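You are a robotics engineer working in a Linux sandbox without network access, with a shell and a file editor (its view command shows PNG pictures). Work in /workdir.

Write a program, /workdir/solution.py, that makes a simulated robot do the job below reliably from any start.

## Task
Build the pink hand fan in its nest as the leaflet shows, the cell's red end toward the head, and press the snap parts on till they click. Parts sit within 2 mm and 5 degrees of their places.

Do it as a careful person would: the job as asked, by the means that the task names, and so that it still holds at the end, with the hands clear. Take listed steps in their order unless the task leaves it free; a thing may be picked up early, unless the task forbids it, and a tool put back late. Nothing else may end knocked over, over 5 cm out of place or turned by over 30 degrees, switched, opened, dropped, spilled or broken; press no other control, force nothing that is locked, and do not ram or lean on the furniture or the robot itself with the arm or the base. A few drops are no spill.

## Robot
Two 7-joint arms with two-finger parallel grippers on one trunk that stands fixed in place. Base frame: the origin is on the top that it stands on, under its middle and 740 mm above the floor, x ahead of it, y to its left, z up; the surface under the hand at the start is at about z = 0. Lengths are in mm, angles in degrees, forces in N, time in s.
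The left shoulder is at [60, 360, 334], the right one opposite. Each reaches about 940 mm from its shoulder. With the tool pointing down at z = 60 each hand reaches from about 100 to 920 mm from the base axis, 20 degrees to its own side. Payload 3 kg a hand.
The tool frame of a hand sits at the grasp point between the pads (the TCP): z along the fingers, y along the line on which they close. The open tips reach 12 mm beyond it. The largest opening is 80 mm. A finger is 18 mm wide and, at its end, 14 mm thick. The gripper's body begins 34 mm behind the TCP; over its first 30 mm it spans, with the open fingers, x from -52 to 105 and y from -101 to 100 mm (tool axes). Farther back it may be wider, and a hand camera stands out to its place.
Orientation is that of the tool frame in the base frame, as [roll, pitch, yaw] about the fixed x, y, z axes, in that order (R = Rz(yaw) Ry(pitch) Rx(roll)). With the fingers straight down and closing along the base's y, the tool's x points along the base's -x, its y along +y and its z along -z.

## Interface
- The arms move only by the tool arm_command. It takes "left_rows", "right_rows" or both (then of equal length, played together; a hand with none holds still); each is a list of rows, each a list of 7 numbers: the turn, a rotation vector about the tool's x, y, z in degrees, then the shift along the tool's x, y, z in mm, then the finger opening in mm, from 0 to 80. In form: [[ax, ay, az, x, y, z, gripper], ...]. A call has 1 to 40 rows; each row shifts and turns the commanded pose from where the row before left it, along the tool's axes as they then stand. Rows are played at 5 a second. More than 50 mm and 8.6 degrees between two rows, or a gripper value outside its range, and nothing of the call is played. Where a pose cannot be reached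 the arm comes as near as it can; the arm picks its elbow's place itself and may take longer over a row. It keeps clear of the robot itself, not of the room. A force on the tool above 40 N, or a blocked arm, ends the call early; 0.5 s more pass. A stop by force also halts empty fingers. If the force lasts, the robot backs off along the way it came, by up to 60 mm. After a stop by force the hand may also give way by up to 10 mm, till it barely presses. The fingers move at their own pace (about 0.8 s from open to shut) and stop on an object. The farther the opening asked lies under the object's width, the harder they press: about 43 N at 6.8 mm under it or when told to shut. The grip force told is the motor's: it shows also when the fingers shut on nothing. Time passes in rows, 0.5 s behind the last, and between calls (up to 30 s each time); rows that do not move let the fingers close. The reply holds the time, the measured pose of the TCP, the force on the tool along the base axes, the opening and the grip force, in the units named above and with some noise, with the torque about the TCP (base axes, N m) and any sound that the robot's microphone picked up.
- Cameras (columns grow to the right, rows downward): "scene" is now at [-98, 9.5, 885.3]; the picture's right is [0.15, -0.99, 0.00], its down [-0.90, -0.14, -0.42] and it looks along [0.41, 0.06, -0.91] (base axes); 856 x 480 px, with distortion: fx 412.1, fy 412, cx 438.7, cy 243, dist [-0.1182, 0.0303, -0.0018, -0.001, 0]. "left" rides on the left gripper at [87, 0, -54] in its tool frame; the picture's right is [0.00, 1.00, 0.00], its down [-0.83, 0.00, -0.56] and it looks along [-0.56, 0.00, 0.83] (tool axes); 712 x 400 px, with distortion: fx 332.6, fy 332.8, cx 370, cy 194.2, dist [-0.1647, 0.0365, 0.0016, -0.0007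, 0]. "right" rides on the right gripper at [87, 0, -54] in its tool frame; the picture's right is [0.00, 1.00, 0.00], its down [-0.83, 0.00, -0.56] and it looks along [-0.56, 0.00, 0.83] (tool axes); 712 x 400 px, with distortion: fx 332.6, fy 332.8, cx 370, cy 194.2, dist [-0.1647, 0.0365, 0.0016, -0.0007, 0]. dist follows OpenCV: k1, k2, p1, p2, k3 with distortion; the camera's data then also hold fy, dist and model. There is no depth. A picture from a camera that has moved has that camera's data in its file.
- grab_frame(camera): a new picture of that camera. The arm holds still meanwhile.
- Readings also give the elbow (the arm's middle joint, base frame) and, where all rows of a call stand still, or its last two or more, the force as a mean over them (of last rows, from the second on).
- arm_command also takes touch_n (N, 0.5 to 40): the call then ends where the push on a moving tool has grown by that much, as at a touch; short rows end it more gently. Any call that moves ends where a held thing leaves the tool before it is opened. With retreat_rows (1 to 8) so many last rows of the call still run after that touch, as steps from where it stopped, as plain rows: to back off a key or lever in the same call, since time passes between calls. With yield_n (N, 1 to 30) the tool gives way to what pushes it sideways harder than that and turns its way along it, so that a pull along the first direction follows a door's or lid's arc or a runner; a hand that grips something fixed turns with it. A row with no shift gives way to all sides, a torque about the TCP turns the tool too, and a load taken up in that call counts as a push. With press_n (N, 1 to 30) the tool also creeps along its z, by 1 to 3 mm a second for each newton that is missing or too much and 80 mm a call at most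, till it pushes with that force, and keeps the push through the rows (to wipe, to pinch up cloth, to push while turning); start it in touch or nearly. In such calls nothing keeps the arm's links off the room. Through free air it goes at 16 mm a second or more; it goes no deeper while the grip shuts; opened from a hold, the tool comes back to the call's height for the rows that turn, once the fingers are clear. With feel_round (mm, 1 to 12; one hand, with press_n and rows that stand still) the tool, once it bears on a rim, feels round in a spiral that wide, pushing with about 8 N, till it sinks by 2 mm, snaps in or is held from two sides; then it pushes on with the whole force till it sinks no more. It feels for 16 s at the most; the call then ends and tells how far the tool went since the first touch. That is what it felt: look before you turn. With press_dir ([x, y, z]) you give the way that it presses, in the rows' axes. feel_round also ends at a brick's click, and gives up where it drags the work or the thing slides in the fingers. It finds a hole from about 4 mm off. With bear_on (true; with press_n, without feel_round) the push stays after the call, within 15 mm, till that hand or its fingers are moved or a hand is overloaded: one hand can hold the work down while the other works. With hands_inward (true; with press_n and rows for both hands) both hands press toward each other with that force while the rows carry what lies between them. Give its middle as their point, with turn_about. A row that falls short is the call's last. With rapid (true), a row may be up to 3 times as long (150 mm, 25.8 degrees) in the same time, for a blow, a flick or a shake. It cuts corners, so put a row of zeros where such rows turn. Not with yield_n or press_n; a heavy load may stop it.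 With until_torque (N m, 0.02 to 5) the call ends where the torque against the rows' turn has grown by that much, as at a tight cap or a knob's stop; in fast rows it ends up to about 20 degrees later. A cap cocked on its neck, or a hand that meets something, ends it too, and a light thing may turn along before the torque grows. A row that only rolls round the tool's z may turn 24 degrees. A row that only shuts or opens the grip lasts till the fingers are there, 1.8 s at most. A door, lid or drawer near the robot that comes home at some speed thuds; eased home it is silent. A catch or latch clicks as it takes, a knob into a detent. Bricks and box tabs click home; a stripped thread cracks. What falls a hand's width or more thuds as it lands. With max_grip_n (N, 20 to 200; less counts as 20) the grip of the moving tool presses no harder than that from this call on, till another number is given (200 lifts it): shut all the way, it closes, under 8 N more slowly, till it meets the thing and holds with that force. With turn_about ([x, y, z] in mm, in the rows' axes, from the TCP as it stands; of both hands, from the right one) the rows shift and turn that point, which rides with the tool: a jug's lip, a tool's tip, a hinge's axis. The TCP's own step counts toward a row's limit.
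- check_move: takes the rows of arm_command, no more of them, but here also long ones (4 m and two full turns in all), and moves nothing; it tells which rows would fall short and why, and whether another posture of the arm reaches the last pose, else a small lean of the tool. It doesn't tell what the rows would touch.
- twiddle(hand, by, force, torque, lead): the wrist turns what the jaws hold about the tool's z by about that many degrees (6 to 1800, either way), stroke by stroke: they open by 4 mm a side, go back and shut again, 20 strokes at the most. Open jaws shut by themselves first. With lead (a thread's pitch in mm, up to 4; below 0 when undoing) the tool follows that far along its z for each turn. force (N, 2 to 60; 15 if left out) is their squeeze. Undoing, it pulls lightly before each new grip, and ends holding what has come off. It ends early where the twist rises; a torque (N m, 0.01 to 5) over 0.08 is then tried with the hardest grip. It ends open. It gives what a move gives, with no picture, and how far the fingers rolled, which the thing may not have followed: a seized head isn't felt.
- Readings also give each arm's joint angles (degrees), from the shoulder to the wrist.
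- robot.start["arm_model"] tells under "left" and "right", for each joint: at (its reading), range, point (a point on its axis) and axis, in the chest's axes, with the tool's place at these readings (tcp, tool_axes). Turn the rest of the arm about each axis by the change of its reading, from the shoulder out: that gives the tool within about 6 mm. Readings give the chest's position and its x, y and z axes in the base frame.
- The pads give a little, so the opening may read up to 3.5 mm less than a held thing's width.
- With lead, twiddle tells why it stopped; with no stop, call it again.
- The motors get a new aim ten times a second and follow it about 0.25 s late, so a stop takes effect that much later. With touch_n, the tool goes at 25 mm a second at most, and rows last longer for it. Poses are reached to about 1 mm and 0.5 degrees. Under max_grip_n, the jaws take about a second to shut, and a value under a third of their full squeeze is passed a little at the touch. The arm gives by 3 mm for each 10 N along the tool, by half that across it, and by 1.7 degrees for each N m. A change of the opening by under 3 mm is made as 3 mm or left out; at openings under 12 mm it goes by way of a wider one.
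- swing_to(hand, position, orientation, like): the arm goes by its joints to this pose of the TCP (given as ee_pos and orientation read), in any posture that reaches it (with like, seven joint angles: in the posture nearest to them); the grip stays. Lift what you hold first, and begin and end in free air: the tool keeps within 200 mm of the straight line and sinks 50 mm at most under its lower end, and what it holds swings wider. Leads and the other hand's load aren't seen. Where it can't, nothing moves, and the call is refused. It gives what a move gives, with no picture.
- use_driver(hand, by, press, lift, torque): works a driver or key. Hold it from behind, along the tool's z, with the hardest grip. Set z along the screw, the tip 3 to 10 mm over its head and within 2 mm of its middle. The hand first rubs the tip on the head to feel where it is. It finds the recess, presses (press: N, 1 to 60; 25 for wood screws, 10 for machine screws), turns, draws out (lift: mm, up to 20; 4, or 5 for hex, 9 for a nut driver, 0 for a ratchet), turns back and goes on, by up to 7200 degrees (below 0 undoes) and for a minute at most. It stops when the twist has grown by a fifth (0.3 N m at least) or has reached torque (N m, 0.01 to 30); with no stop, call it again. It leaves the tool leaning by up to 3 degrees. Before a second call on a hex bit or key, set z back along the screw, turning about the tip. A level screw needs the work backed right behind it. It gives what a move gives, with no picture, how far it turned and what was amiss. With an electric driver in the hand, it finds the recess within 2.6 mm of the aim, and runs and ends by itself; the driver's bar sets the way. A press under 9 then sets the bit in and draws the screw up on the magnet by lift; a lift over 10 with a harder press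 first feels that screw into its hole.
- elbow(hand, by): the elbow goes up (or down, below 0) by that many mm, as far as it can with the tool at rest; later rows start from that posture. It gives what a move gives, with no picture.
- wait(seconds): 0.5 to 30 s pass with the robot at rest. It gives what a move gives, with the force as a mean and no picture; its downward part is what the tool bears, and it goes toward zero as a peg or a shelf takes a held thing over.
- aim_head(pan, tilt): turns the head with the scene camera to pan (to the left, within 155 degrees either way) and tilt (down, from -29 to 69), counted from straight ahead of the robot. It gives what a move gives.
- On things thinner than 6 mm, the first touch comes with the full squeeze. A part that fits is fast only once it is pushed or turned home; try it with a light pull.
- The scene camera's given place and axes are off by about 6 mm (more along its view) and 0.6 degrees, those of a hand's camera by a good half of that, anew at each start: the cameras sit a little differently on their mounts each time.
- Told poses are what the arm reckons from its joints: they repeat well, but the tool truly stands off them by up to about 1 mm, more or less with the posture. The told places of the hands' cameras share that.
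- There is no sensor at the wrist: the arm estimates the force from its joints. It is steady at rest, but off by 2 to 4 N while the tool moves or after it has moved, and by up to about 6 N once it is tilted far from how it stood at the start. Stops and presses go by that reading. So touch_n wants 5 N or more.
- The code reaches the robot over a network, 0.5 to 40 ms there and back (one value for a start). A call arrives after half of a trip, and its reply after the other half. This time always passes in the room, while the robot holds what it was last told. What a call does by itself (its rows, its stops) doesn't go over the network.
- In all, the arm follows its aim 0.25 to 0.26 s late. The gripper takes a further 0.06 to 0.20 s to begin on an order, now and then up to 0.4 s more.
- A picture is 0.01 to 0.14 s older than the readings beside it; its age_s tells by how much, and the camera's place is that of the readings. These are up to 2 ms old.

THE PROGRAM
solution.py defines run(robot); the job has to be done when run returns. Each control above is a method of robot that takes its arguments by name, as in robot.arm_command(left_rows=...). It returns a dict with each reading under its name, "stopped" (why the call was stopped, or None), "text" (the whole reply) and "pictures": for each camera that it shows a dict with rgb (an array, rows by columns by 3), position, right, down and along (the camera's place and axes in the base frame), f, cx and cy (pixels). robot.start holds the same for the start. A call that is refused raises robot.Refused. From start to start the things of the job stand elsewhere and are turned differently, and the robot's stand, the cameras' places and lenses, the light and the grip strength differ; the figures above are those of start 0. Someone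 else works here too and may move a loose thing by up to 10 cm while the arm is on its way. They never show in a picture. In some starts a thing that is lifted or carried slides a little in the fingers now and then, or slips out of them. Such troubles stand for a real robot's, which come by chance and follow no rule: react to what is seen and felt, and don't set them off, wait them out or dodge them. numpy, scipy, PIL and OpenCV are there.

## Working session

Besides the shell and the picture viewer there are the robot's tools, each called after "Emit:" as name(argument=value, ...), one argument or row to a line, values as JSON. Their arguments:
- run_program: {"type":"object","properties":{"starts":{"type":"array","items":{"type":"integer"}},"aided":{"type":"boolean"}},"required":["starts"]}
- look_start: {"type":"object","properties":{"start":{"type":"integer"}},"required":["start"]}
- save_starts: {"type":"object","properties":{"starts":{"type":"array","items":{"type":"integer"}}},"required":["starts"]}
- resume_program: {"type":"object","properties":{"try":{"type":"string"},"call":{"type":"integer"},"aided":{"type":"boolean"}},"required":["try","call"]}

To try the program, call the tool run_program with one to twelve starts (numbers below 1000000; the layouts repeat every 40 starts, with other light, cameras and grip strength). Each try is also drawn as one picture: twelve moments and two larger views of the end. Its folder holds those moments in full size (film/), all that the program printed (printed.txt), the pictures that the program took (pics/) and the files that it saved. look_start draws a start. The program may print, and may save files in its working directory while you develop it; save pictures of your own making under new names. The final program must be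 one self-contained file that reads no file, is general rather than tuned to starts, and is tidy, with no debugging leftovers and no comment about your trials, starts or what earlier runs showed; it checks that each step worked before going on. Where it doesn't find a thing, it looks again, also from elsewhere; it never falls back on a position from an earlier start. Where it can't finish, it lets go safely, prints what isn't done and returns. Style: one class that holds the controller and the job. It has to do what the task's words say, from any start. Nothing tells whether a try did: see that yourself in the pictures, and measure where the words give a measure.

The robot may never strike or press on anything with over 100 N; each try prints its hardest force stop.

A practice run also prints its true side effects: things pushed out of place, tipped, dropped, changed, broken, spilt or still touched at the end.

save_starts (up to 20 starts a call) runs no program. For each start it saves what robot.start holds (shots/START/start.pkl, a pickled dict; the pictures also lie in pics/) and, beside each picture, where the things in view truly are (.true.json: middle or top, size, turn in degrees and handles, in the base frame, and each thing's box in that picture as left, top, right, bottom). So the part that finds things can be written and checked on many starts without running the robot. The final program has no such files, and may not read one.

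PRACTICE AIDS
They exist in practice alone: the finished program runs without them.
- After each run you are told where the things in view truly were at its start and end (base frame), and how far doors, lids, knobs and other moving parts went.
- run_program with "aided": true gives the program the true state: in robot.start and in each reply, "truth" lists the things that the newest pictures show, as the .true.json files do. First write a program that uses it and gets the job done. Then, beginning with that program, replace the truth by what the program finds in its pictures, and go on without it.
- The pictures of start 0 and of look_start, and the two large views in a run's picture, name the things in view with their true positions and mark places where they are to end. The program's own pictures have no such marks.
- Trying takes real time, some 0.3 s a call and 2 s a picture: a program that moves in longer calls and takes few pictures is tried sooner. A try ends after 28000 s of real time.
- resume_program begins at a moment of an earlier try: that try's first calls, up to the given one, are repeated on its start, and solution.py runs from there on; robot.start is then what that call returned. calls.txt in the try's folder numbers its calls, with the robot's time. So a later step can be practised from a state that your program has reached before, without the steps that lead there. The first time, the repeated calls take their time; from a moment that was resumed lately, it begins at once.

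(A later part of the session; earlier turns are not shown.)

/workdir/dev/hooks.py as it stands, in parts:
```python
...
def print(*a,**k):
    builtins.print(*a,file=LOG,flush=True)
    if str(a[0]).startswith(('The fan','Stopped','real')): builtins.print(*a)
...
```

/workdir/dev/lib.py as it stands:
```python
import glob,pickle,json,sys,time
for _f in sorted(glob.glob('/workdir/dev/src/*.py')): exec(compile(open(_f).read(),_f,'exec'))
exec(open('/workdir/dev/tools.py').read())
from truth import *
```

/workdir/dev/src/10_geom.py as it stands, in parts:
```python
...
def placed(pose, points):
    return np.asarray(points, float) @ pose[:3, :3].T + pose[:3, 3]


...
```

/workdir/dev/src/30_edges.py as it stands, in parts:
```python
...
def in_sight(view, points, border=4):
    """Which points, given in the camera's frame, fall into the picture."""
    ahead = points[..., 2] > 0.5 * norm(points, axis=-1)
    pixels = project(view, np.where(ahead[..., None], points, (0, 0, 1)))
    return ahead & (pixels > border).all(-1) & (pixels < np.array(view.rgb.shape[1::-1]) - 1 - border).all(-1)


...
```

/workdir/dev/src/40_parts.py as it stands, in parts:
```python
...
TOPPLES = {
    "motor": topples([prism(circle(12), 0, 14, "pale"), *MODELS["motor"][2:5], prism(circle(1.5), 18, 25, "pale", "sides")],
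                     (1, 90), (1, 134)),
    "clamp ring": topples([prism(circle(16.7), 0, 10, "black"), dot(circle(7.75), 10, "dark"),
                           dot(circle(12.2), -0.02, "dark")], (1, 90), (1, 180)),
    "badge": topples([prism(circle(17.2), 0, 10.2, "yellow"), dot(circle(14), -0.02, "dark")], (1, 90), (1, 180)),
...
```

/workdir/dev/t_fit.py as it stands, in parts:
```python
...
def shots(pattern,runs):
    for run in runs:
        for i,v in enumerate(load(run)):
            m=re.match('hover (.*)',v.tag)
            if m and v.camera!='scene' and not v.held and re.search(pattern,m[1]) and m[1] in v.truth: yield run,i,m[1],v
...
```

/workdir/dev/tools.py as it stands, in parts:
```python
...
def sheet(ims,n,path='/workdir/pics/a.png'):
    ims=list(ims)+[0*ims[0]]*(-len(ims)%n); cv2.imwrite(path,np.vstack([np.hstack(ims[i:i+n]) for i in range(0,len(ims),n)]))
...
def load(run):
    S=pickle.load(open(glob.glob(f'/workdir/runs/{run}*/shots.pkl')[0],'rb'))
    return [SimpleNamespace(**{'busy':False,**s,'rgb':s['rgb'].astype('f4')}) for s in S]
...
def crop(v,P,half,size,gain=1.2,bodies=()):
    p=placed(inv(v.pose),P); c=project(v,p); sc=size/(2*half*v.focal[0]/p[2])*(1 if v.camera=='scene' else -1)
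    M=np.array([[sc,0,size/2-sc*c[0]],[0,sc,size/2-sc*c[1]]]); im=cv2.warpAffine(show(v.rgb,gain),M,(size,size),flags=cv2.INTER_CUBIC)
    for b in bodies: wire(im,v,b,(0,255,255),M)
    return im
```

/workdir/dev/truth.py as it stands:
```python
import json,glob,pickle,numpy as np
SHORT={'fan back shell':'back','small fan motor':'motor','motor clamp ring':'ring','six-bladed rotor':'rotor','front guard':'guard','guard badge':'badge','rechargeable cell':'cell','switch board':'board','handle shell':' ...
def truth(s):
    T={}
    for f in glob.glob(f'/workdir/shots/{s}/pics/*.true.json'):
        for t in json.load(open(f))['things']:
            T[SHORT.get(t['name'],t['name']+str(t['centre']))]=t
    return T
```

```bash
cd /workdir; for s in 240 243 249; do echo "== $s"; grep -E "^#####|STOP|HEARD" runs/034_start$s/log.txt | sed -E 's/array//; s/##### //; s/\((left|right) hand\)//' | awk '/^seen/{k=$0; sub(/ true.*/,"",k); t=$0; sub(/.*true/,"",t); if(t==lt)next; lt=t} {print}' | cut -c1-125 | head -75; done
```

```text
== 240
seen True cell true ([262.0, -23.0, 9.0], 151, 106.0) mine (([257.5, -25.1,   9. ]), 0)
seen True switch board true ([75.0, 29.0, 10.0], 0, 23.0) mine (([74.5, 28.9,  0.8]), 0)
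seen True switch board true ([75.0, 29.0, 10.0], 0, 23.0) mine (([74.7, 28.9,  0.8]), 0)
seen True switch board true ([75.0, 29.0, 10.0], 0, 23.0) mine (([74.3, 28.8,  0.8]), 0)
seen True switch board true ([86.0, 44.0, 10.0], 0, 22.0) mine (([85.1, 43.2,  0.8]), 0)
#####topple motor [90] 87
seen True motor true ([367.0, -139.0, 13.0], 0, 31.0) mine (([ 367. , -139.2,    6.5]), 0)
seen True motor true ([413.0, -220.0, 13.0], 0, 72.0) mine (([ 413. , -219.2,    6.5]), 0)
laid 90 True motor true ([449.0, -343.0, 12.0], 90, 135.0) mine (([ 439. , -344.6,   12.9]), 81)
seen False motor true ([449.0, -343.0, 12.0], 90, 135.0) mine (([ 445.6, -347. ,   13.5]), 134)
seen False motor true ([449.0, -343.0, 12.0], 90, 135.0) mine (([ 443.6, -347.4,   10.6]), 90)
seen True motor true ([449.0, -343.0, 12.0], 90, 135.0) mine (([ 444.1, -348.1,   11.4]), 90)
seen True motor true ([361.0, -168.0, 13.0], 0, -35.0) mine (([ 361. , -167.4,    6.5]), 0)
END True after 1 motor true ([361.0, -168.0, 13.0], 0, -35.0) mine (([ 361. , -167.4,    6.5]), 0)
#####topple clamp ring [90] 161
seen True clamp ring true ([340.0, -82.0, 5.0], 0, 143.0) mine (([339.6, -82.1,   5. ]), 0)
seen True clamp ring true ([414.0, -120.0, 5.0], 0, 83.0) mine (([ 414.7, -119.7,    5. ]), 0)
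laid 90 True clamp ring true ([441.0, -281.0, 17.0], 113, 12.0) mine (([ 438.7, -270.2,   17.2]), 81)
seen False clamp ring true ([441.0, -281.0, 17.0], 113, 12.0) mine (([ 451.9, -292.9,    7. ]), 0)
seen False clamp ring true ([441.0, -281.0, 17.0], 113, 12.0) mine (([ 445.4, -292.1,   11.7]), 2)
seen False clamp ring true ([441.0, -281.0, 17.0], 113, 12.0) mine (([ 447.6, -292.3,    8.1]), 1)
seen True clamp ring true ([441.0, -281.0, 17.0], 113, 12.0) mine (([ 446.5, -291.8,   10.3]), 3)
seen True clamp ring true ([441.0, -281.0, 17.0], 113, 12.0) mine (([ 446.9, -292.6,    9. ]), 1)
END False after 0 clamp ring true ([441.0, -281.0, 17.0], 113, 12.0) mine (([ 446.9, -292.6,    9. ]), 1)
#####topple badge [90, 180] 221
seen True badge true ([140.0, -240.0, 5.0], 0, 80.0) mine (([ 139.9, -240.6,    5.1]), 0)
seen True badge true ([140.0, -240.0, 5.0], 0, 80.0) mine (([ 263.1, -219.3,    5.1]), 0)
laid 90 True badge true ([140.0, -240.0, 5.0], 0, 80.0) mine (([339. , -94.3,  17.7]), 81)
seen True badge true ([140.0, -240.0, 5.0], 0, 80.0) mine (([359.1, -81.9,  10.9]), 0)
seen True badge true ([140.0, -240.0, 5.0], 0, 80.0) mine (([356.9, -84.2,  12.7]), 1)
seen True badge true ([140.0, -240.0, 5.0], 0, 80.0) mine (([354.1, -80.6,  14.2]), 0)
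seen True badge true ([140.0, -240.0, 5.0], 0, 80.0) mine (([354. , -80.4,  14.4]), 1)
laid 180 False badge true ([140.0, -240.0, 5.0], 0, 80.0) mine (([354. , -80.4,  14.4]), 1)
seen True badge true ([140.0, -240.0, 5.0], 0, 80.0) mine (([357.1, -82.5,  10.5]), 0)
END False after 0 badge true ([140.0, -240.0, 5.0], 0, 80.0) mine (([357.1, -82.5,  10.5]), 0)
#####topple switch board [90] 288
seen True switch board true ([390.0, -42.0, 10.0], 0, 134.0) mine (([390.4, -42.3,   0.8]), 0)
seen True switch board true ([390.0, -42.0, 10.0], 0, 134.0) mine (([ 417.8, -195.4,    0.8]), 0)
laid 90 True switch board true ([390.0, -42.0, 10.0], 0, 134.0) mine (([ 288.8, -170.2,   15.9]), 81)
seen False switch board true ([390.0, -42.0, 10.0], 0, 134.0) mine False
seen True switch board true ([390.0, -42.0, 10.0], 0, 134.0) mine (([ 289.1, -184.1,   12.1]), 135)
seen True switch board true ([390.0, -42.0, 10.0], 0, 134.0) mine (([ 289. , -184. ,   12.2]), 135)
seen True switch board true ([390.0, -42.0, 10.0], 0, 134.0) mine (([ 414.3, -194.9,   12.5]), 135)
seen True switch board true ([390.0, -42.0, 10.0], 0, 134.0) mine (([ 267.9, -189.8,    0.8]), 0)
END True after 2 switch board true ([390.0, -42.0, 10.0], 0, 134.0) mine (([ 267.9, -189.8,    0.8]), 0)
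#####topple handle shell [90, 180] 455
seen True handle shell true ([277.0, 399.0, 9.0], 0, -19.0) mine (([277.1, 399.3,   8.7]), 0)
seen True handle shell true ([277.0, 399.0, 9.0], 0, -19.0) mine (([277.3, 399.5,   8.7]), 0)
seen True handle shell true ([277.0, 399.0, 9.0], 0, -19.0) mine (([413. , 480.9,   8.7]), 0)
seen True handle shell true ([277.0, 399.0, 9.0], 0, -19.0) mine (([413.7, 481. ,   8.7]), 0)
seen True handle shell true ([277.0, 399.0, 9.0], 0, -19.0) mine (([413.5, 481. ,   8.7]), 0)
seen True handle shell true ([277.0, 399.0, 9.0], 0, -19.0) mine (([413.5, 480.9,   8.7]), 0)
seen True handle shell true ([277.0, 399.0, 9.0], 0, -19.0) mine (([413.5, 481. ,   8.7]), 0)
laid 90 False handle shell true ([277.0, 399.0, 9.0], 0, -19.0) mine (([413.5, 481. ,   8.7]), 0)
seen False handle shell true ([277.0, 399.0, 9.0], 0, -19.0) mine (([413.6, 480.7,   8.7]), 0)
seen True handle shell true ([277.0, 399.0, 9.0], 0, -19.0) mine (([413.4, 480.9,   8.7]), 0)
END True after 0 handle shell true ([277.0, 399.0, 9.0], 0, -19.0) mine (([413.4, 480.9,   8.7]), 0)
#####topple push button [90] 527
seen True push button true ([208.0, -196.0, 5.0], 0, -66.0) mine (([ 207.9, -196.5,    4.2]), 0)
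seen True push button true ([208.0, -196.0, 5.0], 0, -66.0) mine (([ 413.9, -144.7,    4.2]), 0)
seen True push button true ([208.0, -196.0, 5.0], 0, -66.0) mine (([447.2, -61.9,   7.8]), 90)
seen True push button true ([208.0, -196.0, 5.0], 0, -66.0) mine (([447.9, -63.1,   7.3]), 90)
seen True push button true ([208.0, -196.0, 5.0], 0, -66.0) mine (([447.5, -61.7,   7.4]), 90)
laid 90 False push button true ([208.0, -196.0, 5.0], 0, -66.0) mine (([447.5, -61.7,   7.4]), 90)
seen True push button true ([208.0, -196.0, 5.0], 0, -66.0) mine (([447.3, -62.6,   8. ]), 90)
seen True push button true ([208.0, -196.0, 5.0], 0, -66.0) mine (([447.4, -62.9,   8.1]), 90)
seen True push button true ([208.0, -196.0, 5.0], 0, -66.0) mine (([447.3, -61.9,   8. ]), 90)
END None after 0 push button true ([208.0, -196.0, 5.0], 0, -66.0) mine (([447.3, -61.9,   8. ]), 90)
seen True back shell true ([221.0, 248.0, 10.0], 0, -90.0) mine (([281.4, 247.5,   7. ]), 0)
seen True motor true ([361.0, -168.0, 13.0], 0, -35.0) mine (([ 361.2, -167.6,    6.5]), 0)
seen True clamp ring true ([441.0, -281.0, 17.0], 113, 12.0) mine (([ 448.7, -291.3,    7.4]), 0)
seen True clamp ring true ([416.0, -220.0, 5.0], 180, 19.0) mine (([ 414. , -219.8,    7.1]), 1)
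  STOP 678 arm_command stopped in row 9 : the force on the tool passed its limit at 40 N (the readings are from after the sto
seen True clamp ring true ([415.0, -145.0, 5.0], 180, 19.0) mine (([ 413.1, -144.7,    7.9]), 1)
seen True clamp ring true ([441.0, -244.0, 5.0], 180, 19.0) mine (([ 438.9, -244.1,    8.2]), 2)
== 243
seen True cell true ([396.0, 26.0, 19.0], 0, -65.0) mine (([391.9,  23.2,  19.1]), 2)
seen True cell true ([396.0, 26.0, 19.0], 0, -65.0) mine (([391. ,  22.7,  17.7]), 1)
seen True switch board true ([257.0, -257.0, 10.0], 0, -152.0) mine (([ 256.8, -257.8,    0.8]), 0)
#####topple motor [90, 180] 66
seen True motor true ([104.0, -220.0, 13.0], 0, -98.0) mine (([ 104.5, -221.4,    6.5]), 0)
seen True motor true ([188.0, -144.0, 13.0], 0, -101.0) mine (([ 187.7, -144.3,    6.5]), 0)
laid 90 True motor true ([457.0, -265.0, 12.0], 90, -135.0) mine (([ 462.6, -270.5,   12.8]), 81)
seen False motor true ([457.0, -265.0, 12.0], 90, -135.0) mine False
laid 180 False motor true ([457.0, -265.0, 12.0], 90, -135.0) mine False
seen True motor true ([457.0, -265.0, 12.0], 90, -135.0) mine (([ 462.4, -269. ,    9.5]), 90)
seen True motor true ([457.0, -265.0, 12.0], 90, -135.0) mine (([ 461.1, -268.9,    9.1]), 90)
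seen True motor true ([457.0, -265.0, 12.0], 90, -135.0) mine (([ 462.8, -270.8,    9.5]), 90)
seen True motor true ([457.0, -265.0, 12.0], 90, -135.0) mine (([ 461.1, -268.5,    7.9]), 90)
seen True motor true ([457.0, -265.0, 12.0], 90, -135.0) mine (([ 462.9, -271.2,    9.4]), 90)
seen False motor true ([457.0, -265.0, 12.0], 90, -135.0) mine (([ 461.1, -268.5,    8. ]), 90)
seen False motor true ([457.0, -265.0, 12.0], 90, -135.0) mine False
END None after 0 motor true ([457.0, -265.0, 12.0], 90, -135.0) mine False
#####topple clamp ring [90] 321
seen True clamp ring true ([423.0, -329.0, 5.0], 0, 14.0) mine (([ 422.8, -329.8,    5. ]), 0)
seen True clamp ring true ([488.0, -370.0, 5.0], 0, 104.0) mine (([ 489.2, -370.7,    5. ]), 0)
laid 90 True clamp ring true ([415.0, -129.0, 5.0], 180, -35.0) mine (([ 413.3, -145.2,   17.3]), 81)
seen False clamp ring true ([415.0, -129.0, 5.0], 180, -35.0) mine False
seen False clamp ring true ([415.0, -129.0, 5.0], 180, -35.0) mine (([ 415.5, -130. ,   -3. ]), 13)
seen False clamp ring true ([415.0, -129.0, 5.0], 180, -35.0) mine (([ 415.6, -127.8,    8.3]), 1)
seen False clamp ring true ([415.0, -129.0, 5.0], 180, -35.0) mine (([ 415.4, -130.1,   -3. ]), 13)
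seen False clamp ring true ([415.0, -129.0, 5.0], 180, -35.0) mine False
END None after 0 clamp ring true ([415.0, -129.0, 5.0], 180, -35.0) mine (([723.1, 356. ,  19.9]), 42)
#####topple badge [90] 418
seen True badge true ([407.0, -227.0, 5.0], 0, 151.0) mine (([ 407.7, -227.3,    5.1]), 0)
seen True badge true ([463.0, -170.0, 5.0], 0, 175.0) mine (([ 462.5, -171.1,    5.1]), 0)
laid 90 True badge true ([189.0, -143.0, 17.0], 88, 47.0) mine (([ 188.3, -145.5,   17.7]), 81)
seen True badge true ([189.0, -143.0, 17.0], 88, 47.0) mine (([ 190.9, -144.6,   19.6]), 90)
seen True badge true ([189.0, -143.0, 17.0], 88, 47.0) mine (([ 190.9, -145.8,   19.2]), 90)
seen True badge true ([413.0, -143.0, 12.0], 25, -152.0) mine (([ 413.8, -144.4,   11.4]), 25)
seen True badge true ([413.0, -143.0, 12.0], 25, -152.0) mine (([ 413.3, -143.7,   12.3]), 25)
END False after 1 badge true ([413.0, -143.0, 12.0], 25, -152.0) mine (([ 413.3, -143.7,   12.3]), 25)
#####topple switch board [90] 494
seen True switch board true ([257.0, -257.0, 10.0], 0, -152.0) mine (([ 257.2, -257.8,    0.8]), 0)
seen True switch board true ([185.0, -142.0, 10.0], 0, -135.0) mine (([ 184.4, -142.8,    0.8]), 0)
laid 90 False switch board true ([185.0, -142.0, 10.0], 0, -135.0) mine (([ 184.4, -142.8,    0.8]), 0)
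seen True switch board true ([185.0, -142.0, 10.0], 0, -135.0) mine (([ 184.8, -142.4,    0.8]), 0)
seen True switch board true ([185.0, -142.0, 10.0], 0, -135.0) mine (([ 184.8, -142.8,    0.8]), 0)
END True after 0 switch board true ([185.0, -142.0, 10.0], 0, -135.0) mine (([ 184.8, -142.8,    0.8]), 0)
#####topple handle shell [90, 180] 532
seen True handle shell true ([361.0, 375.0, 9.0], 0, -18.0) mine (([361.4, 374.9,   8.7]), 0)
seen True handle shell true ([188.0, 155.0, 9.0], 0, 0.0) mine (([188.2, 154. ,   8.7]), 0)
seen True handle shell true ([188.0, 155.0, 9.0], 0, 0.0) mine (([188.6, 154.7,   8.7]), 0)
seen True handle shell true ([188.0, 155.0, 9.0], 0, 0.0) mine (([188.5, 154.5,   8.7]), 0)
laid 90 False handle shell true ([188.0, 155.0, 9.0], 0, 0.0) mine (([188.5, 154.5,   8.7]), 0)
seen True handle shell true ([188.0, 155.0, 9.0], 0, 0.0) mine (([188.8, 154.5,   8.7]), 0)
seen True handle shell true ([188.0, 155.0, 9.0], 0, 0.0) mine (([188.6, 154.8,   8.7]), 0)
END True after 0 handle shell true ([188.0, 155.0, 9.0], 0, 0.0) mine (([188.6, 154.8,   8.7]), 0)
#####topple push button [90] 600
seen True push button true ([455.0, -107.0, 5.0], 0, -35.0) mine (([ 454.8, -106.8,    4.2]), 0)
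seen True push button true ([463.0, -195.0, 5.0], 0, -55.0) mine (([ 462.9, -195.7,    4.2]), 0)
seen True push button true ([467.0, -191.0, 5.0], 0, -49.0) mine (([ 467.1, -192.6,    4.2]), 0)
laid 90 True push button true ([492.0, -318.0, 7.0], 90, -135.0) mine (([ 487.6, -320.1,    8. ]), 81)
seen True push button true ([492.0, -318.0, 7.0], 90, -135.0) mine (([ 491.3, -318.3,    8. ]), 90)
seen True push button true ([492.0, -318.0, 7.0], 90, -135.0) mine (([ 491.3, -318. ,    7.8]), 90)
seen True push button true ([492.0, -395.0, 5.0], 180, -2.0) mine (([ 490.9, -395.1,    7.3]), 90)
seen True push button true ([464.0, -319.0, 5.0], 180, 44.0) mine (([ 464.6, -318.6,    4.2]), 0)
seen True push button true ([464.0, -319.0, 5.0], 180, 44.0) mine (([ 464.7, -318.4,    4.2]), 0)
END True after 2 push button true ([464.0, -319.0, 5.0], 180, 44.0) mine (([ 464.7, -318.4,    4.2]), 0)
seen True back shell true ([366.0, 215.0, 10.0], 0, -85.0) mine (([426.2, 220.4,   7. ]), 0)
seen True back shell true ([370.0, 180.0, 10.0], 0, -90.0) mine (([429.6, 179.5,   7. ]), 0)
  STOP 747 arm_command stopped in row 3 : the held thing left the tool; the commanded pose is now the measured one
seen True back shell true ([369.0, 180.0, 10.0], 0, -90.0) mine (([429.7, 179.7,   7. ]), 0)
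seen True motor true ([457.0, -265.0, 12.0], 90, -135.0) mine (([ 462. , -269.7,    9.4]), 90)
seen True motor true ([457.0, -265.0, 12.0], 90, -135.0) mine (([ 461.6, -269.3,    8.1]), 90)
seen True motor true ([457.0, -265.0, 12.0], 90, -135.0) mine (([ 462.9, -270.7,    9.4]), 90)
seen True motor true ([457.0, -265.0, 12.0], 90, -135.0) mine (([ 461.6, -269.4,    9. ]), 90)
seen True motor true ([457.0, -265.0, 12.0], 90, -135.0) mine (([ 462.7, -270.8,    9.6]), 90)
seen False motor true ([457.0, -265.0, 12.0], 90, -135.0) mine (([ 461.1, -268.6,    8.1]), 90)
seen True motor true ([457.0, -265.0, 12.0], 90, -135.0) mine (([ 463.2, -270.9,    9.2]), 90)
seen True motor true ([457.0, -265.0, 12.0], 90, -135.0) mine (([ 461.4, -269.3,    9.1]), 90)
== 249
seen True cell true ([290.0, -384.0, 9.0], 0, -91.0) mine (([ 284.9, -383.6,    9. ]), 0)
seen True switch board true ([217.0, -228.0, 10.0], 0, 97.0) mine (([ 217.1, -228.1,    0.8]), 0)
#####topple motor [90, 180] 47
seen True motor true ([412.0, -299.0, 13.0], 0, 78.0) mine (([ 412.3, -298.8,    6.5]), 0)
seen True motor true ([413.0, -220.0, 13.0], 0, 78.0) mine (([ 413.5, -220.4,    6.5]), 0)
laid 90 True motor true ([397.0, -245.0, 12.0], 90, 90.0) mine (([ 389. , -245.2,   12.9]), 81)
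seen True motor true ([397.0, -245.0, 12.0], 90, 90.0) mine (([ 394.6, -245.1,   11.2]), 90)
laid 180 True motor true ([376.0, -135.0, 12.0], 90, 51.0) mine (([ 387.9, -144.6,   18.5]), 171)
seen False motor true ([376.0, -135.0, 12.0], 90, 51.0) mine (([420.5, -79.3,  13.5]), 90)
seen False motor true ([376.0, -135.0, 12.0], 90, 51.0) mine False
seen False motor true ([376.0, -135.0, 12.0], 90, 51.0) mine (([ 374.7, -604.9,   11.8]), 90)
seen False motor true ([376.0, -135.0, 12.0], 90, 51.0) mine (([ 370.1, -611.9,   28.3]), 134)
seen False motor true ([376.0, -135.0, 12.0], 90, 51.0) mine (([ 362.4, -655.5,   11.8]), 90)
END None after 0 motor true ([376.0, -135.0, 12.0], 90, 51.0) mine (([ 362.4, -655.5,   11.8]), 90)
#####topple clamp ring [90] 146
seen True clamp ring true ([425.0, -78.0, 5.0], 0, 73.0) mine (([425.3, -78.4,   5. ]), 0)
seen False clamp ring true ([387.0, -141.0, 16.0], 50, 46.0) mine (([ 386.2, -140.9,   16.5]), 49)
seen False clamp ring true ([387.0, -141.0, 16.0], 50, 46.0) mine False
laid 90 False clamp ring true ([387.0, -141.0, 16.0], 50, 46.0) mine (([ 341.5, -544.2,    5.1]), 0)
END None after 0 clamp ring true ([387.0, -141.0, 16.0], 50, 46.0) mine (([-74.4, 170.6,   9. ]), 25)
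#####topple badge [90] 264
seen True badge true ([137.0, -80.0, 5.0], 0, 129.0) mine (([136.6, -79.7,   5.1]), 0)
seen True badge true ([189.0, -145.0, 5.0], 0, 165.0) mine (([ 188.9, -144.7,    5.1]), 0)
laid 90 True badge true ([406.0, -162.0, 5.0], 180, 111.0) mine (([ 388.4, -145.5,   17.7]), 81)
seen True badge true ([406.0, -162.0, 5.0], 180, 111.0) mine (([ 408.9, -164.2,   10.6]), 0)
END False after 0 badge true ([406.0, -162.0, 5.0], 180, 111.0) mine (([ 408.9, -164.2,   10.6]), 0)
#####topple switch board [90] 309
seen True switch board true ([217.0, -228.0, 10.0], 0, 97.0) mine (([ 216.7, -228. ,    0.8]), 0)
seen True switch board true ([192.0, -146.0, 10.0], 0, 90.0) mine (([ 192.3, -145.9,    0.8]), 0)
seen True switch board true ([192.0, -146.0, 10.0], 0, 90.0) mine (([ 192.3, -146. ,    0.8]), 0)
seen True switch board true ([192.0, -146.0, 10.0], 0, 90.0) mine (([ 192.3, -145.9,    0.8]), 0)
laid 90 False switch board true ([192.0, -146.0, 10.0], 0, 90.0) mine (([ 192.3, -145.9,    0.8]), 0)
seen True switch board true ([192.0, -146.0, 10.0], 0, 90.0) mine (([ 192.4, -145.8,    0.8]), 0)
seen True switch board true ([192.0, -146.0, 10.0], 0, 90.0) mine (([ 192.1, -145.6,    0.8]), 0)
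END True after 0 switch board true ([192.0, -146.0, 10.0], 0, 90.0) mine (([ 192.1, -145.6,    0.8]), 0)
#####topple handle shell [90, 180] 350
seen False handle shell true ([261.0, 352.0, 9.0], 0, -124.0) mine False
seen False handle shell true ([261.0, 352.0, 9.0], 0, -124.0) mine (([260.5, 352.3,   8.7]), 0)
seen True handle shell true ([261.0, 352.0, 9.0], 0, -124.0) mine (([260.5, 351.8,   8.7]), 0)
seen True handle shell true ([261.0, 352.0, 9.0], 0, -124.0) mine (([260.5, 352.2,   8.7]), 0)
seen True handle shell true ([387.0, 430.0, 9.0], 0, 180.0) mine (([386.5, 428.5,  13.2]), 6)
seen True handle shell true ([387.0, 430.0, 9.0], 0, 180.0) mine (([388.1, 429.9,  10.9]), 2)
seen True handle shell true ([387.0, 430.0, 9.0], 0, 180.0) mine (([386.8, 429. ,   8.7]), 0)
seen True handle shell true ([387.0, 430.0, 9.0], 0, 180.0) mine (([387. , 429.4,   8.7]), 0)
laid 90 False handle shell true ([387.0, 430.0, 9.0], 0, 180.0) mine (([387. , 429.4,   8.7]), 0)
seen True handle shell true ([387.0, 430.0, 9.0], 0, 180.0) mine (([387.4, 429.4,   8.7]), 0)
seen True handle shell true ([387.0, 430.0, 9.0], 0, 180.0) mine (([387.2, 429.7,   8.7]), 0)
END True after 0 handle shell true ([387.0, 430.0, 9.0], 0, 180.0) mine (([387.2, 429.7,   8.7]), 0)
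#####topple push button [90] 425
seen True push button true ([191.0, 84.0, 5.0], 0, 25.0) mine (([190.8,  83.8,   4.2]), 0)
seen True push button true ([238.0, 155.0, 5.0], 0, 30.0) mine (([237.5, 155.1,   4.2]), 0)
seen True push button true ([231.0, 155.0, 5.0], 0, 31.0) mine (([231.1, 154.7,   4.2]), 0)
seen True push button true ([222.0, 156.0, 5.0], 0, -7.0) mine (([221.7, 156.2,   4.2]), 0)
seen True push button true ([212.0, 160.0, 5.0], 0, -10.0) mine (([212.5, 159.8,   4.2]), 0)
seen True push button true ([204.0, 159.0, 5.0], 0, -11.0) mine (([203.7, 158.8,   4.2]), 0)
laid 90 False push button true ([199.0, 159.0, 5.0], 0, -9.0) mine (([203.7, 158.9,   4.2]), 0)
seen True push button true ([199.0, 159.0, 5.0], 0, -9.0) mine (([198.4, 158.4,   4.2]), 0)
seen True push button true ([199.0, 159.0, 5.0], 0, -9.0) mine (([198.3, 158.3,   4.2]), 0)
END True after 0 push button true ([199.0, 159.0, 5.0], 0, -9.0) mine (([198.3, 158.3,   4.2]), 0)
seen True back shell true ([361.0, 213.0, 10.0], 0, -102.0) mine (([419.2, 200.5,   7. ]), 0)
  STOP 539 arm_command stopped in row 3 : the held thing left the tool; the commanded pose is now the measured one
seen True back shell true ([359.0, 212.0, 10.0], 0, -102.0) mine (([417.7, 200.5,   7. ]), 0)
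seen True cell true ([290.0, -384.0, 9.0], 0, -91.0) mine (([ 284.8, -383.8,    9. ]), 0)
seen True switch board true ([192.0, -146.0, 10.0], 0, 90.0) mine (([ 192.4, -145.8,    0.8]), 0)
  STOP 721 swing_to stopped : the held thing left the tool; the commanded pose is now the measured one
seen True switch board true ([240.0, -150.0, 15.0], 0, 154.0) mine (([ 239.8, -149.9,    5.8]), 1)
seen True switch board true ([240.0, -150.0, 15.0], 0, 154.0) mine (([ 240.6, -150.2,    5.1]), 1)
  STOP 735 arm_command stopped in row 1 : the force on the tool passed its limit at 40 N (the readings are from after the sto
seen True switch board true ([239.0, -151.0, 15.0], 0, 165.0) mine (([ 238.5, -150.5,    5.2]), 1)
seen False motor true ([377.0, -134.0, 12.0], 90, 51.0) mine (([ 417.3, -161. ,   13.2]), 134)
seen False motor true ([377.0, -134.0, 12.0], 90, 51.0) mine (([ 402. , -157.6,   13.1]), 134)
seen False motor true ([377.0, -134.0, 12.0], 90, 51.0) mine (([ 387.6, -161.9,   33. ]), 90)
seen False motor true ([377.0, -134.0, 12.0], 90, 51.0) mine (([ 397.1, -162.8,   47.6]), 134)
seen True motor true ([377.0, -134.0, 12.0], 90, 51.0) mine (([ 407. , -158.3,   52.5]), 134)
seen False motor true ([377.0, -134.0, 12.0], 90, 51.0) mine (([ 404.1, -180.3,   15.5]), 134)
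```

```bash
cd /workdir/dev; cat tools.py | head -60; cat > t_pics.py <<'E'
from lib import *
import collections
runs=sorted(r.split('/')[-2] for r in glob.glob('/workdir/runs/034*/shots.pkl'))
D=collections.defaultdict(list)
for run in runs:
    last={}
    for i,v in enumerate(load(run)):
        name=v.tag[6:]
        if not v.tag.startswith('hover') or name not in TOPPLES or v.camera=='scene' or name not in v.truth: continue
        t=v.truth[name]; p=placed(inv(v.pose),np.array([t['centre']]))
        if t['tilt']<60 or not in_sight(v,p)[0]: continue
        D[name,int(round(t['tilt']/10)*10)].append((run,i,round(norm(p))))
for k,l in sorted(D.items()): print(k,len(l),[(r[-3:],i,d) for r,i,d in l][:14])
E
python t_pics.py
```

```text
np.set_printoptions(suppress=True,linewidth=200,precision=2)
def show(im,gain=1.0): return np.clip(im[...,::-1]*gain,0,255).astype('u1').copy()
def overlay(view,model,pose,size=400,reach=2.5,gain=1.0,pad=12):
    pc=inv(view.pose)@pose; point,pix,nrm,w=find_edges(view,model,pc,reach); q=project(view,placed(pc,point))
    if not len(q): return np.zeros((size,size,3),'u1')
    c=(q.max(0)+q.min(0))/2; r=(q.max(0)-q.min(0)).max()/2+pad; sc=size/(2*r)
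    M=np.array([[-sc,0,size/2+sc*c[0]],[0,-sc,size/2+sc*c[1]]])
    im=cv2.warpAffine(show(view.rgb,gain),M,(size,size),flags=cv2.INTER_CUBIC)
    f=lambda u:tuple(int(round(v)) for v in M@[u[0],u[1],1])
    for a,b,k in zip(q,pix,w):
        if k>0: cv2.line(im,f(a),f(b),(0,0,255),1)
        cv2.circle(im,f(a),1,(255,255,0) if k>.3 else (255,0,255),-1)
    return im
def sheet(ims,n,path='/workdir/pics/a.png'):
    ims=list(ims)+[0*ims[0]]*(-len(ims)%n); cv2.imwrite(path,np.vstack([np.hstack(ims[i:i+n]) for i in range(0,len(ims),n)]))
def six(T): return np.r_[T[:3,3],turn_vector(T)]
def startview(s,cam='scene',gain=1.3):
    d=pickle.load(open(f'/workdir/shots/{s}/start.pkl','rb')); p=d['pictures'][cam]
    R=Rotation.from_matrix(np.array([p['right'],p['down'],p['along']]).T).as_matrix()
    v=SimpleNamespace(camera=cam,pose=pose_of(p['position'],R),rgb=p['rgb'].astype('f4')*gain,focal=np.array([p['f'],p['fy']]),centre=np.array([p['cx'],p['cy']]),dist=p['dist'],covers=[],busy=False)
    if cam!='scene': v.covers=posed(inv(v.pose)@pose_of(d[cam+'_ee_pos'],Rotation.from_euler('xyz',d[cam+'_orientation'],degrees=True).as_matrix()),finger_bodies(80))
    return v
def upright(im): return np.ascontiguousarray(im[::-1,::-1])
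NM={'back shell':'back','motor':'motor','clamp ring':'ring','rotor':'rotor','front guard':'guard','badge':'badge','cell':'cell','switch board':'board','handle shell':'handle','push button':'button','cell rest':'rest'}
CX={'back shell':-60,'switch board':-4}
def load(run):
    S=pickle.load(open(glob.glob(f'/workdir/runs/{run}*/shots.pkl')[0],'rb'))
    return [SimpleNamespace(**{'busy':False,**s,'rgb':s['rgb'].astype('f4')}) for s in S]
def load_rigid(run):
    S=load(run)
    for side in SIDES:
        V=[v for v in S if v.camera==side]
        if len(V)<3: continue
        off=np.mean([(v.pose@inv(v.mount))[:3,3]-placed(v.tool,(86.6,0,-53.6)) for v in V],0)*(1,1,0)
        M=[inv(v.tool)@shift(*-off)@v.pose@inv(v.mount) for v in V]
        m=pose_of(np.mean([k[:3,3] for k in M],0),Rotation.from_matrix([k[:3,:3] for k in M]).mean().as_matrix())
        for v in V:
            v.pose=v.tool@m@v.mount; v.off=off; v.covers=posed(inv(v.pose)@v.tool,finger_bodies(v.w))
    return S
def wire(im,v,b,col,M):
    c=b.corners; n=len(c)//2
    for i in range(n):
        for p,q in ((c[i],c[(i+1)%n]),(c[n+i],c[n+(i+1)%n]))+(((c[i],c[n+i]),) if n<6 else ()):
            pts=placed(inv(v.pose),np.linspace(p,q,20)); ok=in_sight(v,pts,-200)
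            if ok.sum()>1: cv2.polylines(im,[(project(v,pts[ok])@M[:,:2].T+M[:,2]).astype(np.int32)],False,col,1)
def crop(v,P,half,size,gain=1.2,bodies=()):
    p=placed(inv(v.pose),P); c=project(v,p); sc=size/(2*half*v.focal[0]/p[2])*(1 if v.camera=='scene' else -1)
    M=np.array([[sc,0,size/2-sc*c[0]],[0,sc,size/2-sc*c[1]]]); im=cv2.warpAffine(show(v.rgb,gain),M,(size,size),flags=cv2.INTER_CUBIC)
    for b in bodies: wire(im,v,b,(0,255,255),M)
    return im
('badge', 80) 1 [('256', 33, 116)]
('badge', 90) 2 [('243', 86, 144), ('243', 87, 146)]
('badge', 180) 8 [('249', 57, 145), ('252', 51, 155), ('252', 52, 198), ('252', 53, 201), ('252', 54, 202), ('252', 55, 141), ('262', 59, 139), ('262', 60, 152)]
('clamp ring', 110) 6 [('240', 24, 146), ('240', 25, 189), ('240', 26, 143), ('240', 27, 193), ('240', 28, 142), ('240', 82, 131)]
('clamp ring', 140) 4 [('262', 35, 163), ('262', 40, 147), ('262', 41, 141), ('262', 42, 145)]
('clamp ring', 180) 20 [('240', 83, 151), ('240', 84, 150), ('240', 85, 151), ('240', 86, 151), ('240', 87, 150), ('240', 88, 152), ('240', 89, 151), ('240', 90, 151), ('243', 69, 143), ('252', 41, 150), ('252', 42, 140), ('252', 88, 137), ('252', 89, 138), ('252', 94, 138)]
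('handle shell', 90) 2 [('262', 68, 156), ('262', 72, 154)]
('handle shell', 180) 3 [('262', 69, 153), ('262', 70, 172), ('262', 71, 151)]
('motor', 90) 52 [('240', 18, 147), ('240', 19, 213), ('240', 20, 142), ('243', 16, 133), ('243', 122, 121), ('243', 123, 127), ('243', 124, 123), ('243', 125, 128), ('243', 126, 123), ('243', 127, 129), ('243', 128, 124), ('243', 129, 128), ('243', 130, 124), ('243', 131, 129)]
('push button', 90) 4 [('243', 107, 124), ('243', 108, 131), ('252', 79, 127), ('252', 80, 137)]
('push button', 180) 4 [('243', 109, 133), ('243', 110, 133), ('243', 111, 132), ('243', 136, 131)]
('switch board', 120) 2 [('262', 63, 141), ('262', 64, 145)]
```

```bash
cd /workdir/dev; cat > t_pics2.py <<'E'
from lib import *
L=[('256',33,'badge'),('243',86,'badge'),('249',57,'badge'),('252',52,'badge'),('262',59,'badge'),
('240',24,'clamp ring'),('240',25,'clamp ring'),('262',35,'clamp ring'),('240',83,'clamp ring'),('252',41,'clamp ring'),
('240',18,'motor'),('240',19,'motor'),('243',16,'motor'),('243',122,'motor'),('262',63,'switch board'),
('243',107,'push button'),('243',109,'push button'),('243',110,'push button'),('262',68,'handle shell'),('262',70,'handle shell')]
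C={}
ims=[]
for r,i,n in L:
    if r not in C: C[r]=load('034_start'+r)
    v=C[r][i]; im=crop(v,v.truth[n]['centre'],70 if n=='handle shell' else 30,260,1.4)
    cv2.putText(im,f"{r}/{i} {v.truth[n]['tilt']}",(3,14),0,0.45,(255,255,255),1); ims.append(im)
sheet(ims,5)
E
python t_pics2.py
```

```text
(no output)
```

View /workdir/pics/a.png

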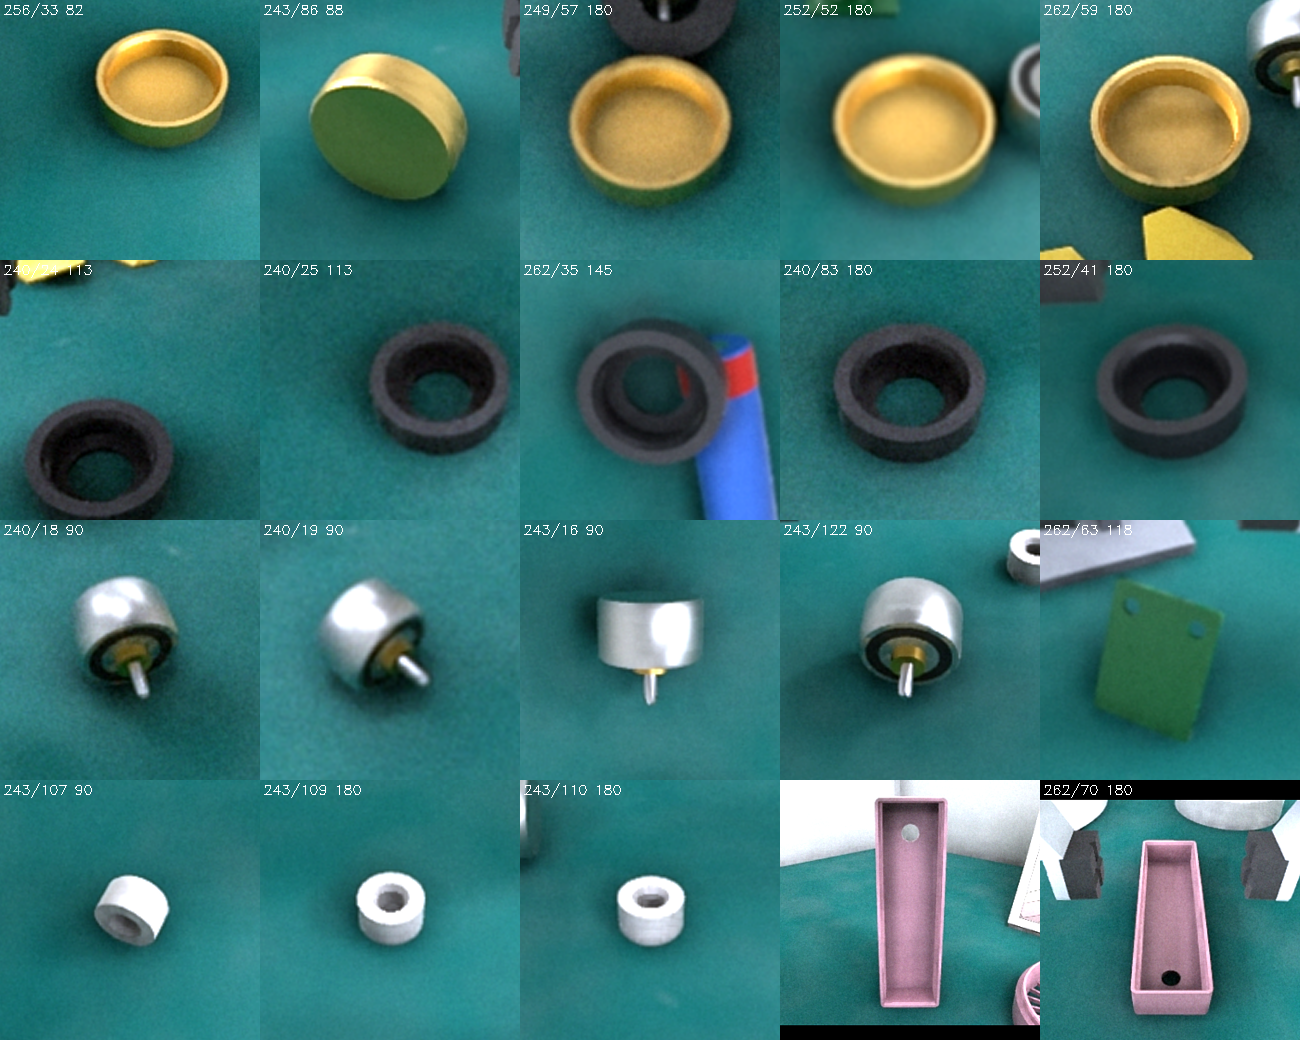

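```bash
cd /workdir/dev; cat src/30_edges.py
```

```text
# ---------------------------------------------------------------- edge models

# Weights of red, green and blue under which a thing stands out from what lies round it.
TINTS = {"pink": (1, -1, 0), "light": (0.4, 0.3, 0.3), "dark": (-0.3, -0.4, -0.3), "yellow": (0.6, 0.4, -1),
         "blue": (-0.3, -0.7, 1), "red": (1, -0.7, -0.3), "green": (0.5, 0.6, -1.2), "black": (0.5, -1, 0),
         "pale": (1, 0, 0)}


def prism(outline, bottom, top, tint=None, shown="top bottom sides", pose=np.eye(4)):
    """A convex body with points on its edges, each with the edge's direction and its two face normals.

    shown names the edges to look for. "crease" adds the top rim where both of its faces are in view;
    "face" is the top rim where only the top face is.
    """
    up, edges = np.array([0, 0, 1.0]), []
    steps = np.c_[np.roll(outline, -1, 0) - outline, np.zeros(len(outline))]
    normals = np.cross(unit(steps), up)
    for i, (corner, step) in enumerate(zip(np.c_[outline, np.zeros(len(outline))], steps)):
        count = max(1, round(norm(step) / min(5, 1 + norm(step) / 8)))
        for point in corner + step * (np.arange(count)[:, None] + 0.5) / count:
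            if "top" in shown or "face" in shown:
                edges.append([point + top * up, unit(step), normals[i], up])
            if "bottom" in shown:
                edges.append([point + bottom * up, unit(step), normals[i], -up])
        if "sides" in shown:
            count = int(np.clip((top - bottom) / 3, 1, 16))
            edges += [[corner + up * (bottom + (top - bottom) * (k + 0.5) / count), up, normals[i], normals[i - 1]]
                      for k in range(count)]
    edges = np.array(edges).reshape(-1, 4, 3)
    corners = np.array([[*corner, z] for z in (bottom, top) for corner in outline])
    body = SimpleNamespace(edges=edges, corners=corners, planes=hull_planes(corners), tint=tint,
                           crease=("crease" in shown) & (edges[:, 3, 2] == 1), face="face" in shown)
    return posed(pose, [body])[0]


def hull_planes(corners):
    return np.unique(ConvexHull(corners).equations.round(5), axis=0)


def solid(corners):
    """A convex body without edges to look for."""
    return SimpleNamespace(edges=np.zeros((0, 4, 3)), corners=corners, planes=hull_planes(corners), tint=None)


def posed(pose, model):
    """The bodies of a model, moved by a pose."""
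    moved = []
    for body in model:
        body = SimpleNamespace(**vars(body))
        body.corners, body.planes, body.edges = placed(pose, body.corners), body.planes @ inv(pose), body.edges @ pose[:3, :3].T
        body.edges[:, 0] += pose[:3, 3]
        moved.append(body)
    return moved


def entry(planes, rays):
    """Where rays from the origin enter a convex body, in their own lengths; infinite where they miss it."""
    slope = rays @ planes[:, :3].T
    depth = -planes[:, 3] / np.where(np.abs(slope) < 1e-9, 1e-9, slope)
    first, last = np.where(slope < 0, depth, 0).max(1), np.where(slope >= 0, depth, np.inf).min(1)
    return np.where(first < last, first, np.inf)


def finger_bodies(opening):
    """The fingers, a little enlarged, in the tool frame."""
    profile = ((10.5, -1.5, 13.5), (10.5, 16, 13.5), (10.5, -1.5, -12), (14, 42, -40), (14, 8, -40))
    return [solid(np.array([[side * x, sign * (opening / 2 + y), z] for side in (1, -1) for x, y, z in profile]))
            for sign in (1, -1)]


def told_pose(picture):
    axes = np.transpose([picture["right"], picture["down"], picture["along"]])
    return pose_of(picture["position"], Rotation.from_matrix(axes).as_matrix())


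def project(view, points):
    """Pixels of points that are given in the camera's frame."""
    x, y = points[..., 0] / points[..., 2], points[..., 1] / points[..., 2]
    k1, k2, p1, p2 = view.dist[:4]
    r2 = x * x + y * y
    radial = 1 + k1 * r2 + k2 * r2 * r2
    bent = [x * radial + 2 * p1 * x * y + p2 * (r2 + 2 * x * x), y * radial + 2 * p2 * x * y + p1 * (r2 + 2 * y * y)]
    return np.stack(bent, -1) * view.focal + view.centre


def in_sight(view, points, border=4):
    """Which points, given in the camera's frame, fall into the picture."""
    ahead = points[..., 2] > 0.5 * norm(points, axis=-1)
    pixels = project(view, np.where(ahead[..., None], points, (0, 0, 1)))
    return ahead & (pixels > border).all(-1) & (pixels < np.array(view.rgb.shape[1::-1]) - 1 - border).all(-1)


def visible_edges(view, model):
    """Points, directions, outward normals and tints of the edges that a model in the camera's frame shows."""
    found = []
    for body in (body for body in model if body.tint):
        point, along, first, second = body.edges.transpose(1, 0, 2)
        sees_first, sees_second = (first * point).sum(1) < 0, (second * point).sum(1) < 0
        crease = body.crease & sees_first & sees_second
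        keep = ((sees_first != sees_second) | crease) & (sees_second | (not body.face)) & in_sight(view, point)
        point, along, crease = point[keep], along[keep], crease[keep]
        outward = unit(np.cross(point, along))
        outward *= np.sign((outward * (first[keep] + second[keep] * ~crease[:, None])).sum(1))[:, None]
        keep = np.ones(len(point), bool)
        for other in model + view.covers:
            if other is not body and len(point):
                outside = entry(other.planes, point + 0.8 * outward)
                keep &= np.minimum(outside, entry(other.planes, point - 0.8 * outward)) > 1 - 2 / norm(point, axis=1)
                if other.tint == body.tint and not other.face:
                    keep &= crease | np.isinf(outside)
        tints = np.where(crease[:, None], TINTS["light"], TINTS[body.tint])
        found.append(np.stack([point, along, outward, tints], 1)[keep])
    return np.concatenate(found).transpose(1, 0, 2)


def find_edges(view, model, pose, reach):
    """Looks across each edge of a model, up to reach pixels either way, for the step that the picture shows."""
    point, along, outward, tints = visible_edges(view, posed(pose, model))
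    pixel = project(view, point)
    tangent = unit(project(view, point + 0.1 * along) - pixel)
    normal = tangent[:, ::-1] * (1, -1)
    normal *= np.sign(((project(view, point + 0.1 * outward) - pixel) * normal).sum(1))[:, None]
    offsets = np.arange(-reach - 2, reach + 2.1, 0.5)
    line = pixel[:, None] + normal[:, None] * offsets[:, None]
    profile = np.zeros(line.shape[:2] + (3,))
    for aside in (-1.5, 0, 1.5) if len(point) else ():
        spots = (line + aside * tangent[:, None]).astype(np.float32)
        profile += cv2.remap(view.rgb, spots, None, cv2.INTER_LINEAR, borderMode=cv2.BORDER_REPLICATE) / 3
    fall = -2 * gaussian_filter1d(profile, 1.6, order=1, axis=1)
    drop = (fall * tints[:, None]).sum(2)
    peak = (drop[:, 1:-1] >= drop[:, :-2]) & (drop[:, 1:-1] >= drop[:, 2:])
    merit = np.where(peak, drop[:, 1:-1] * np.exp(-0.5 * (offsets[1:-1] / reach) ** 2), 0)
    best = merit.argmax(1) + 1
    before, top, after = (drop[np.arange(len(best)), best + k] for k in (-1, 0, 1))
    offset = offsets[best] + 0.25 * np.clip((before - after) / np.minimum(before - 2 * top + after, -1e-6), -1, 1)
    weight = np.clip(top / 6, 0, 1) * (top > 1.5) * (merit.max(1) > 0)
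    return placed(inv(pose), point), pixel + normal * offset[:, None], normal, weight


def fit_edges(views, model, poses_for, spread, reaches):
    """Fits the numbers, each expected within its spread of 0, from which poses_for gives the model in each camera.

    Returns them with the share of the model's visible edge points that the pictures bear out, and their count.
    """
    spread, numbers = np.asarray(spread, float), np.zeros(len(spread))

    def misses(values):
        return np.concatenate([((project(view, placed(pose, point)) - pixel) * normal).sum(1) for view, pose,
                               (point, pixel, normal, _) in zip(views, poses_for(values * spread), edges)])

    for reach in reaches:
        edges = [find_edges(view, model, pose, reach) for view, pose in zip(views, poses_for(numbers * spread))]
        strength, miss = np.concatenate([edge[3] for edge in edges]), misses(numbers)
        slopes = np.array([(misses(numbers + step) - miss) / 1e-3 for step in 1e-3 * np.eye(len(spread))]).T
        change = np.zeros(len(spread))
        for scale in reach * np.array([1, 0.5, 0.25, 0.17, 0.17, 0.17]):
            weighted = slopes.T * strength ** 2 / (scale ** 2 + (miss + slopes @ change) ** 2)
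            change = -np.linalg.solve(weighted @ slopes + np.eye(len(spread)), weighted @ miss + numbers)
        numbers = numbers + change
    agree = (np.abs(misses(numbers)) < 0.8) & (strength > 0.3)
    return numbers * spread, agree.sum() / max(len(agree), 1), agree.sum()


def fit_pose(views, model, pose, spread, reaches=(8, 5, 3, 2.5)):
    """Refines the pose of a model; spread is its doubt along and about the model's x, y and z."""
    cameras = [inv(view.pose) @ pose for view in views]
    six, share, count = fit_edges(views, model, lambda six: [camera @ nudge(six) for camera in cameras], spread, reaches)
    return SimpleNamespace(pose=pose @ nudge(six), share=share, count=count)



def edge_field(view):
    """For each pixel the direction of its edge as a doubled angle, so that it reads the same on any background."""
    smooth = cv2.GaussianBlur(view.rgb, (0, 0), 0.9)
    across, down = cv2.Sobel(smooth, -1, 1, 0) / 8, cv2.Sobel(smooth, -1, 0, 1) / 8
    field = np.dstack([(across ** 2 - down ** 2).sum(2), 2 * (across * down).sum(2)])
    return field / ((across ** 2 + down ** 2).sum(2, keepdims=True) + 25)


def follow(before, after, model, moves):
    """How well each of some moves takes the edges of a model, given in the camera's frame, from one view to another."""
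    first, second = edge_field(before), edge_field(after)
    rows, columns = np.nonzero(norm(first, axis=2) > 0.4)
    pixels = (np.c_[columns, rows] - before.centre) / before.focal
    rays = np.c_[cv2.undistortPoints(pixels[:, None], np.eye(3), np.asarray(before.dist, float))[:, 0], np.ones(len(rows))]
    depth = np.min([entry(body.planes - (0, 0, 0, 0.9), rays) for body in model], 0)
    depth[np.min([entry(body.planes, rays) for body in before.covers], 0) < depth + 3] = np.inf
    keep = np.flatnonzero(np.isfinite(depth))
    keep = keep[::1 + len(keep) // 1200]
    points, wanted = rays[keep] * depth[keep, None], first[rows[keep], columns[keep]]
    pixels = project(after, np.array([placed(move, points) for move in moves])).astype(np.float32)
    return (cv2.remap(second, pixels, None, cv2.INTER_LINEAR) * wanted).sum((1, 2)) / (wanted ** 2).sum()
```

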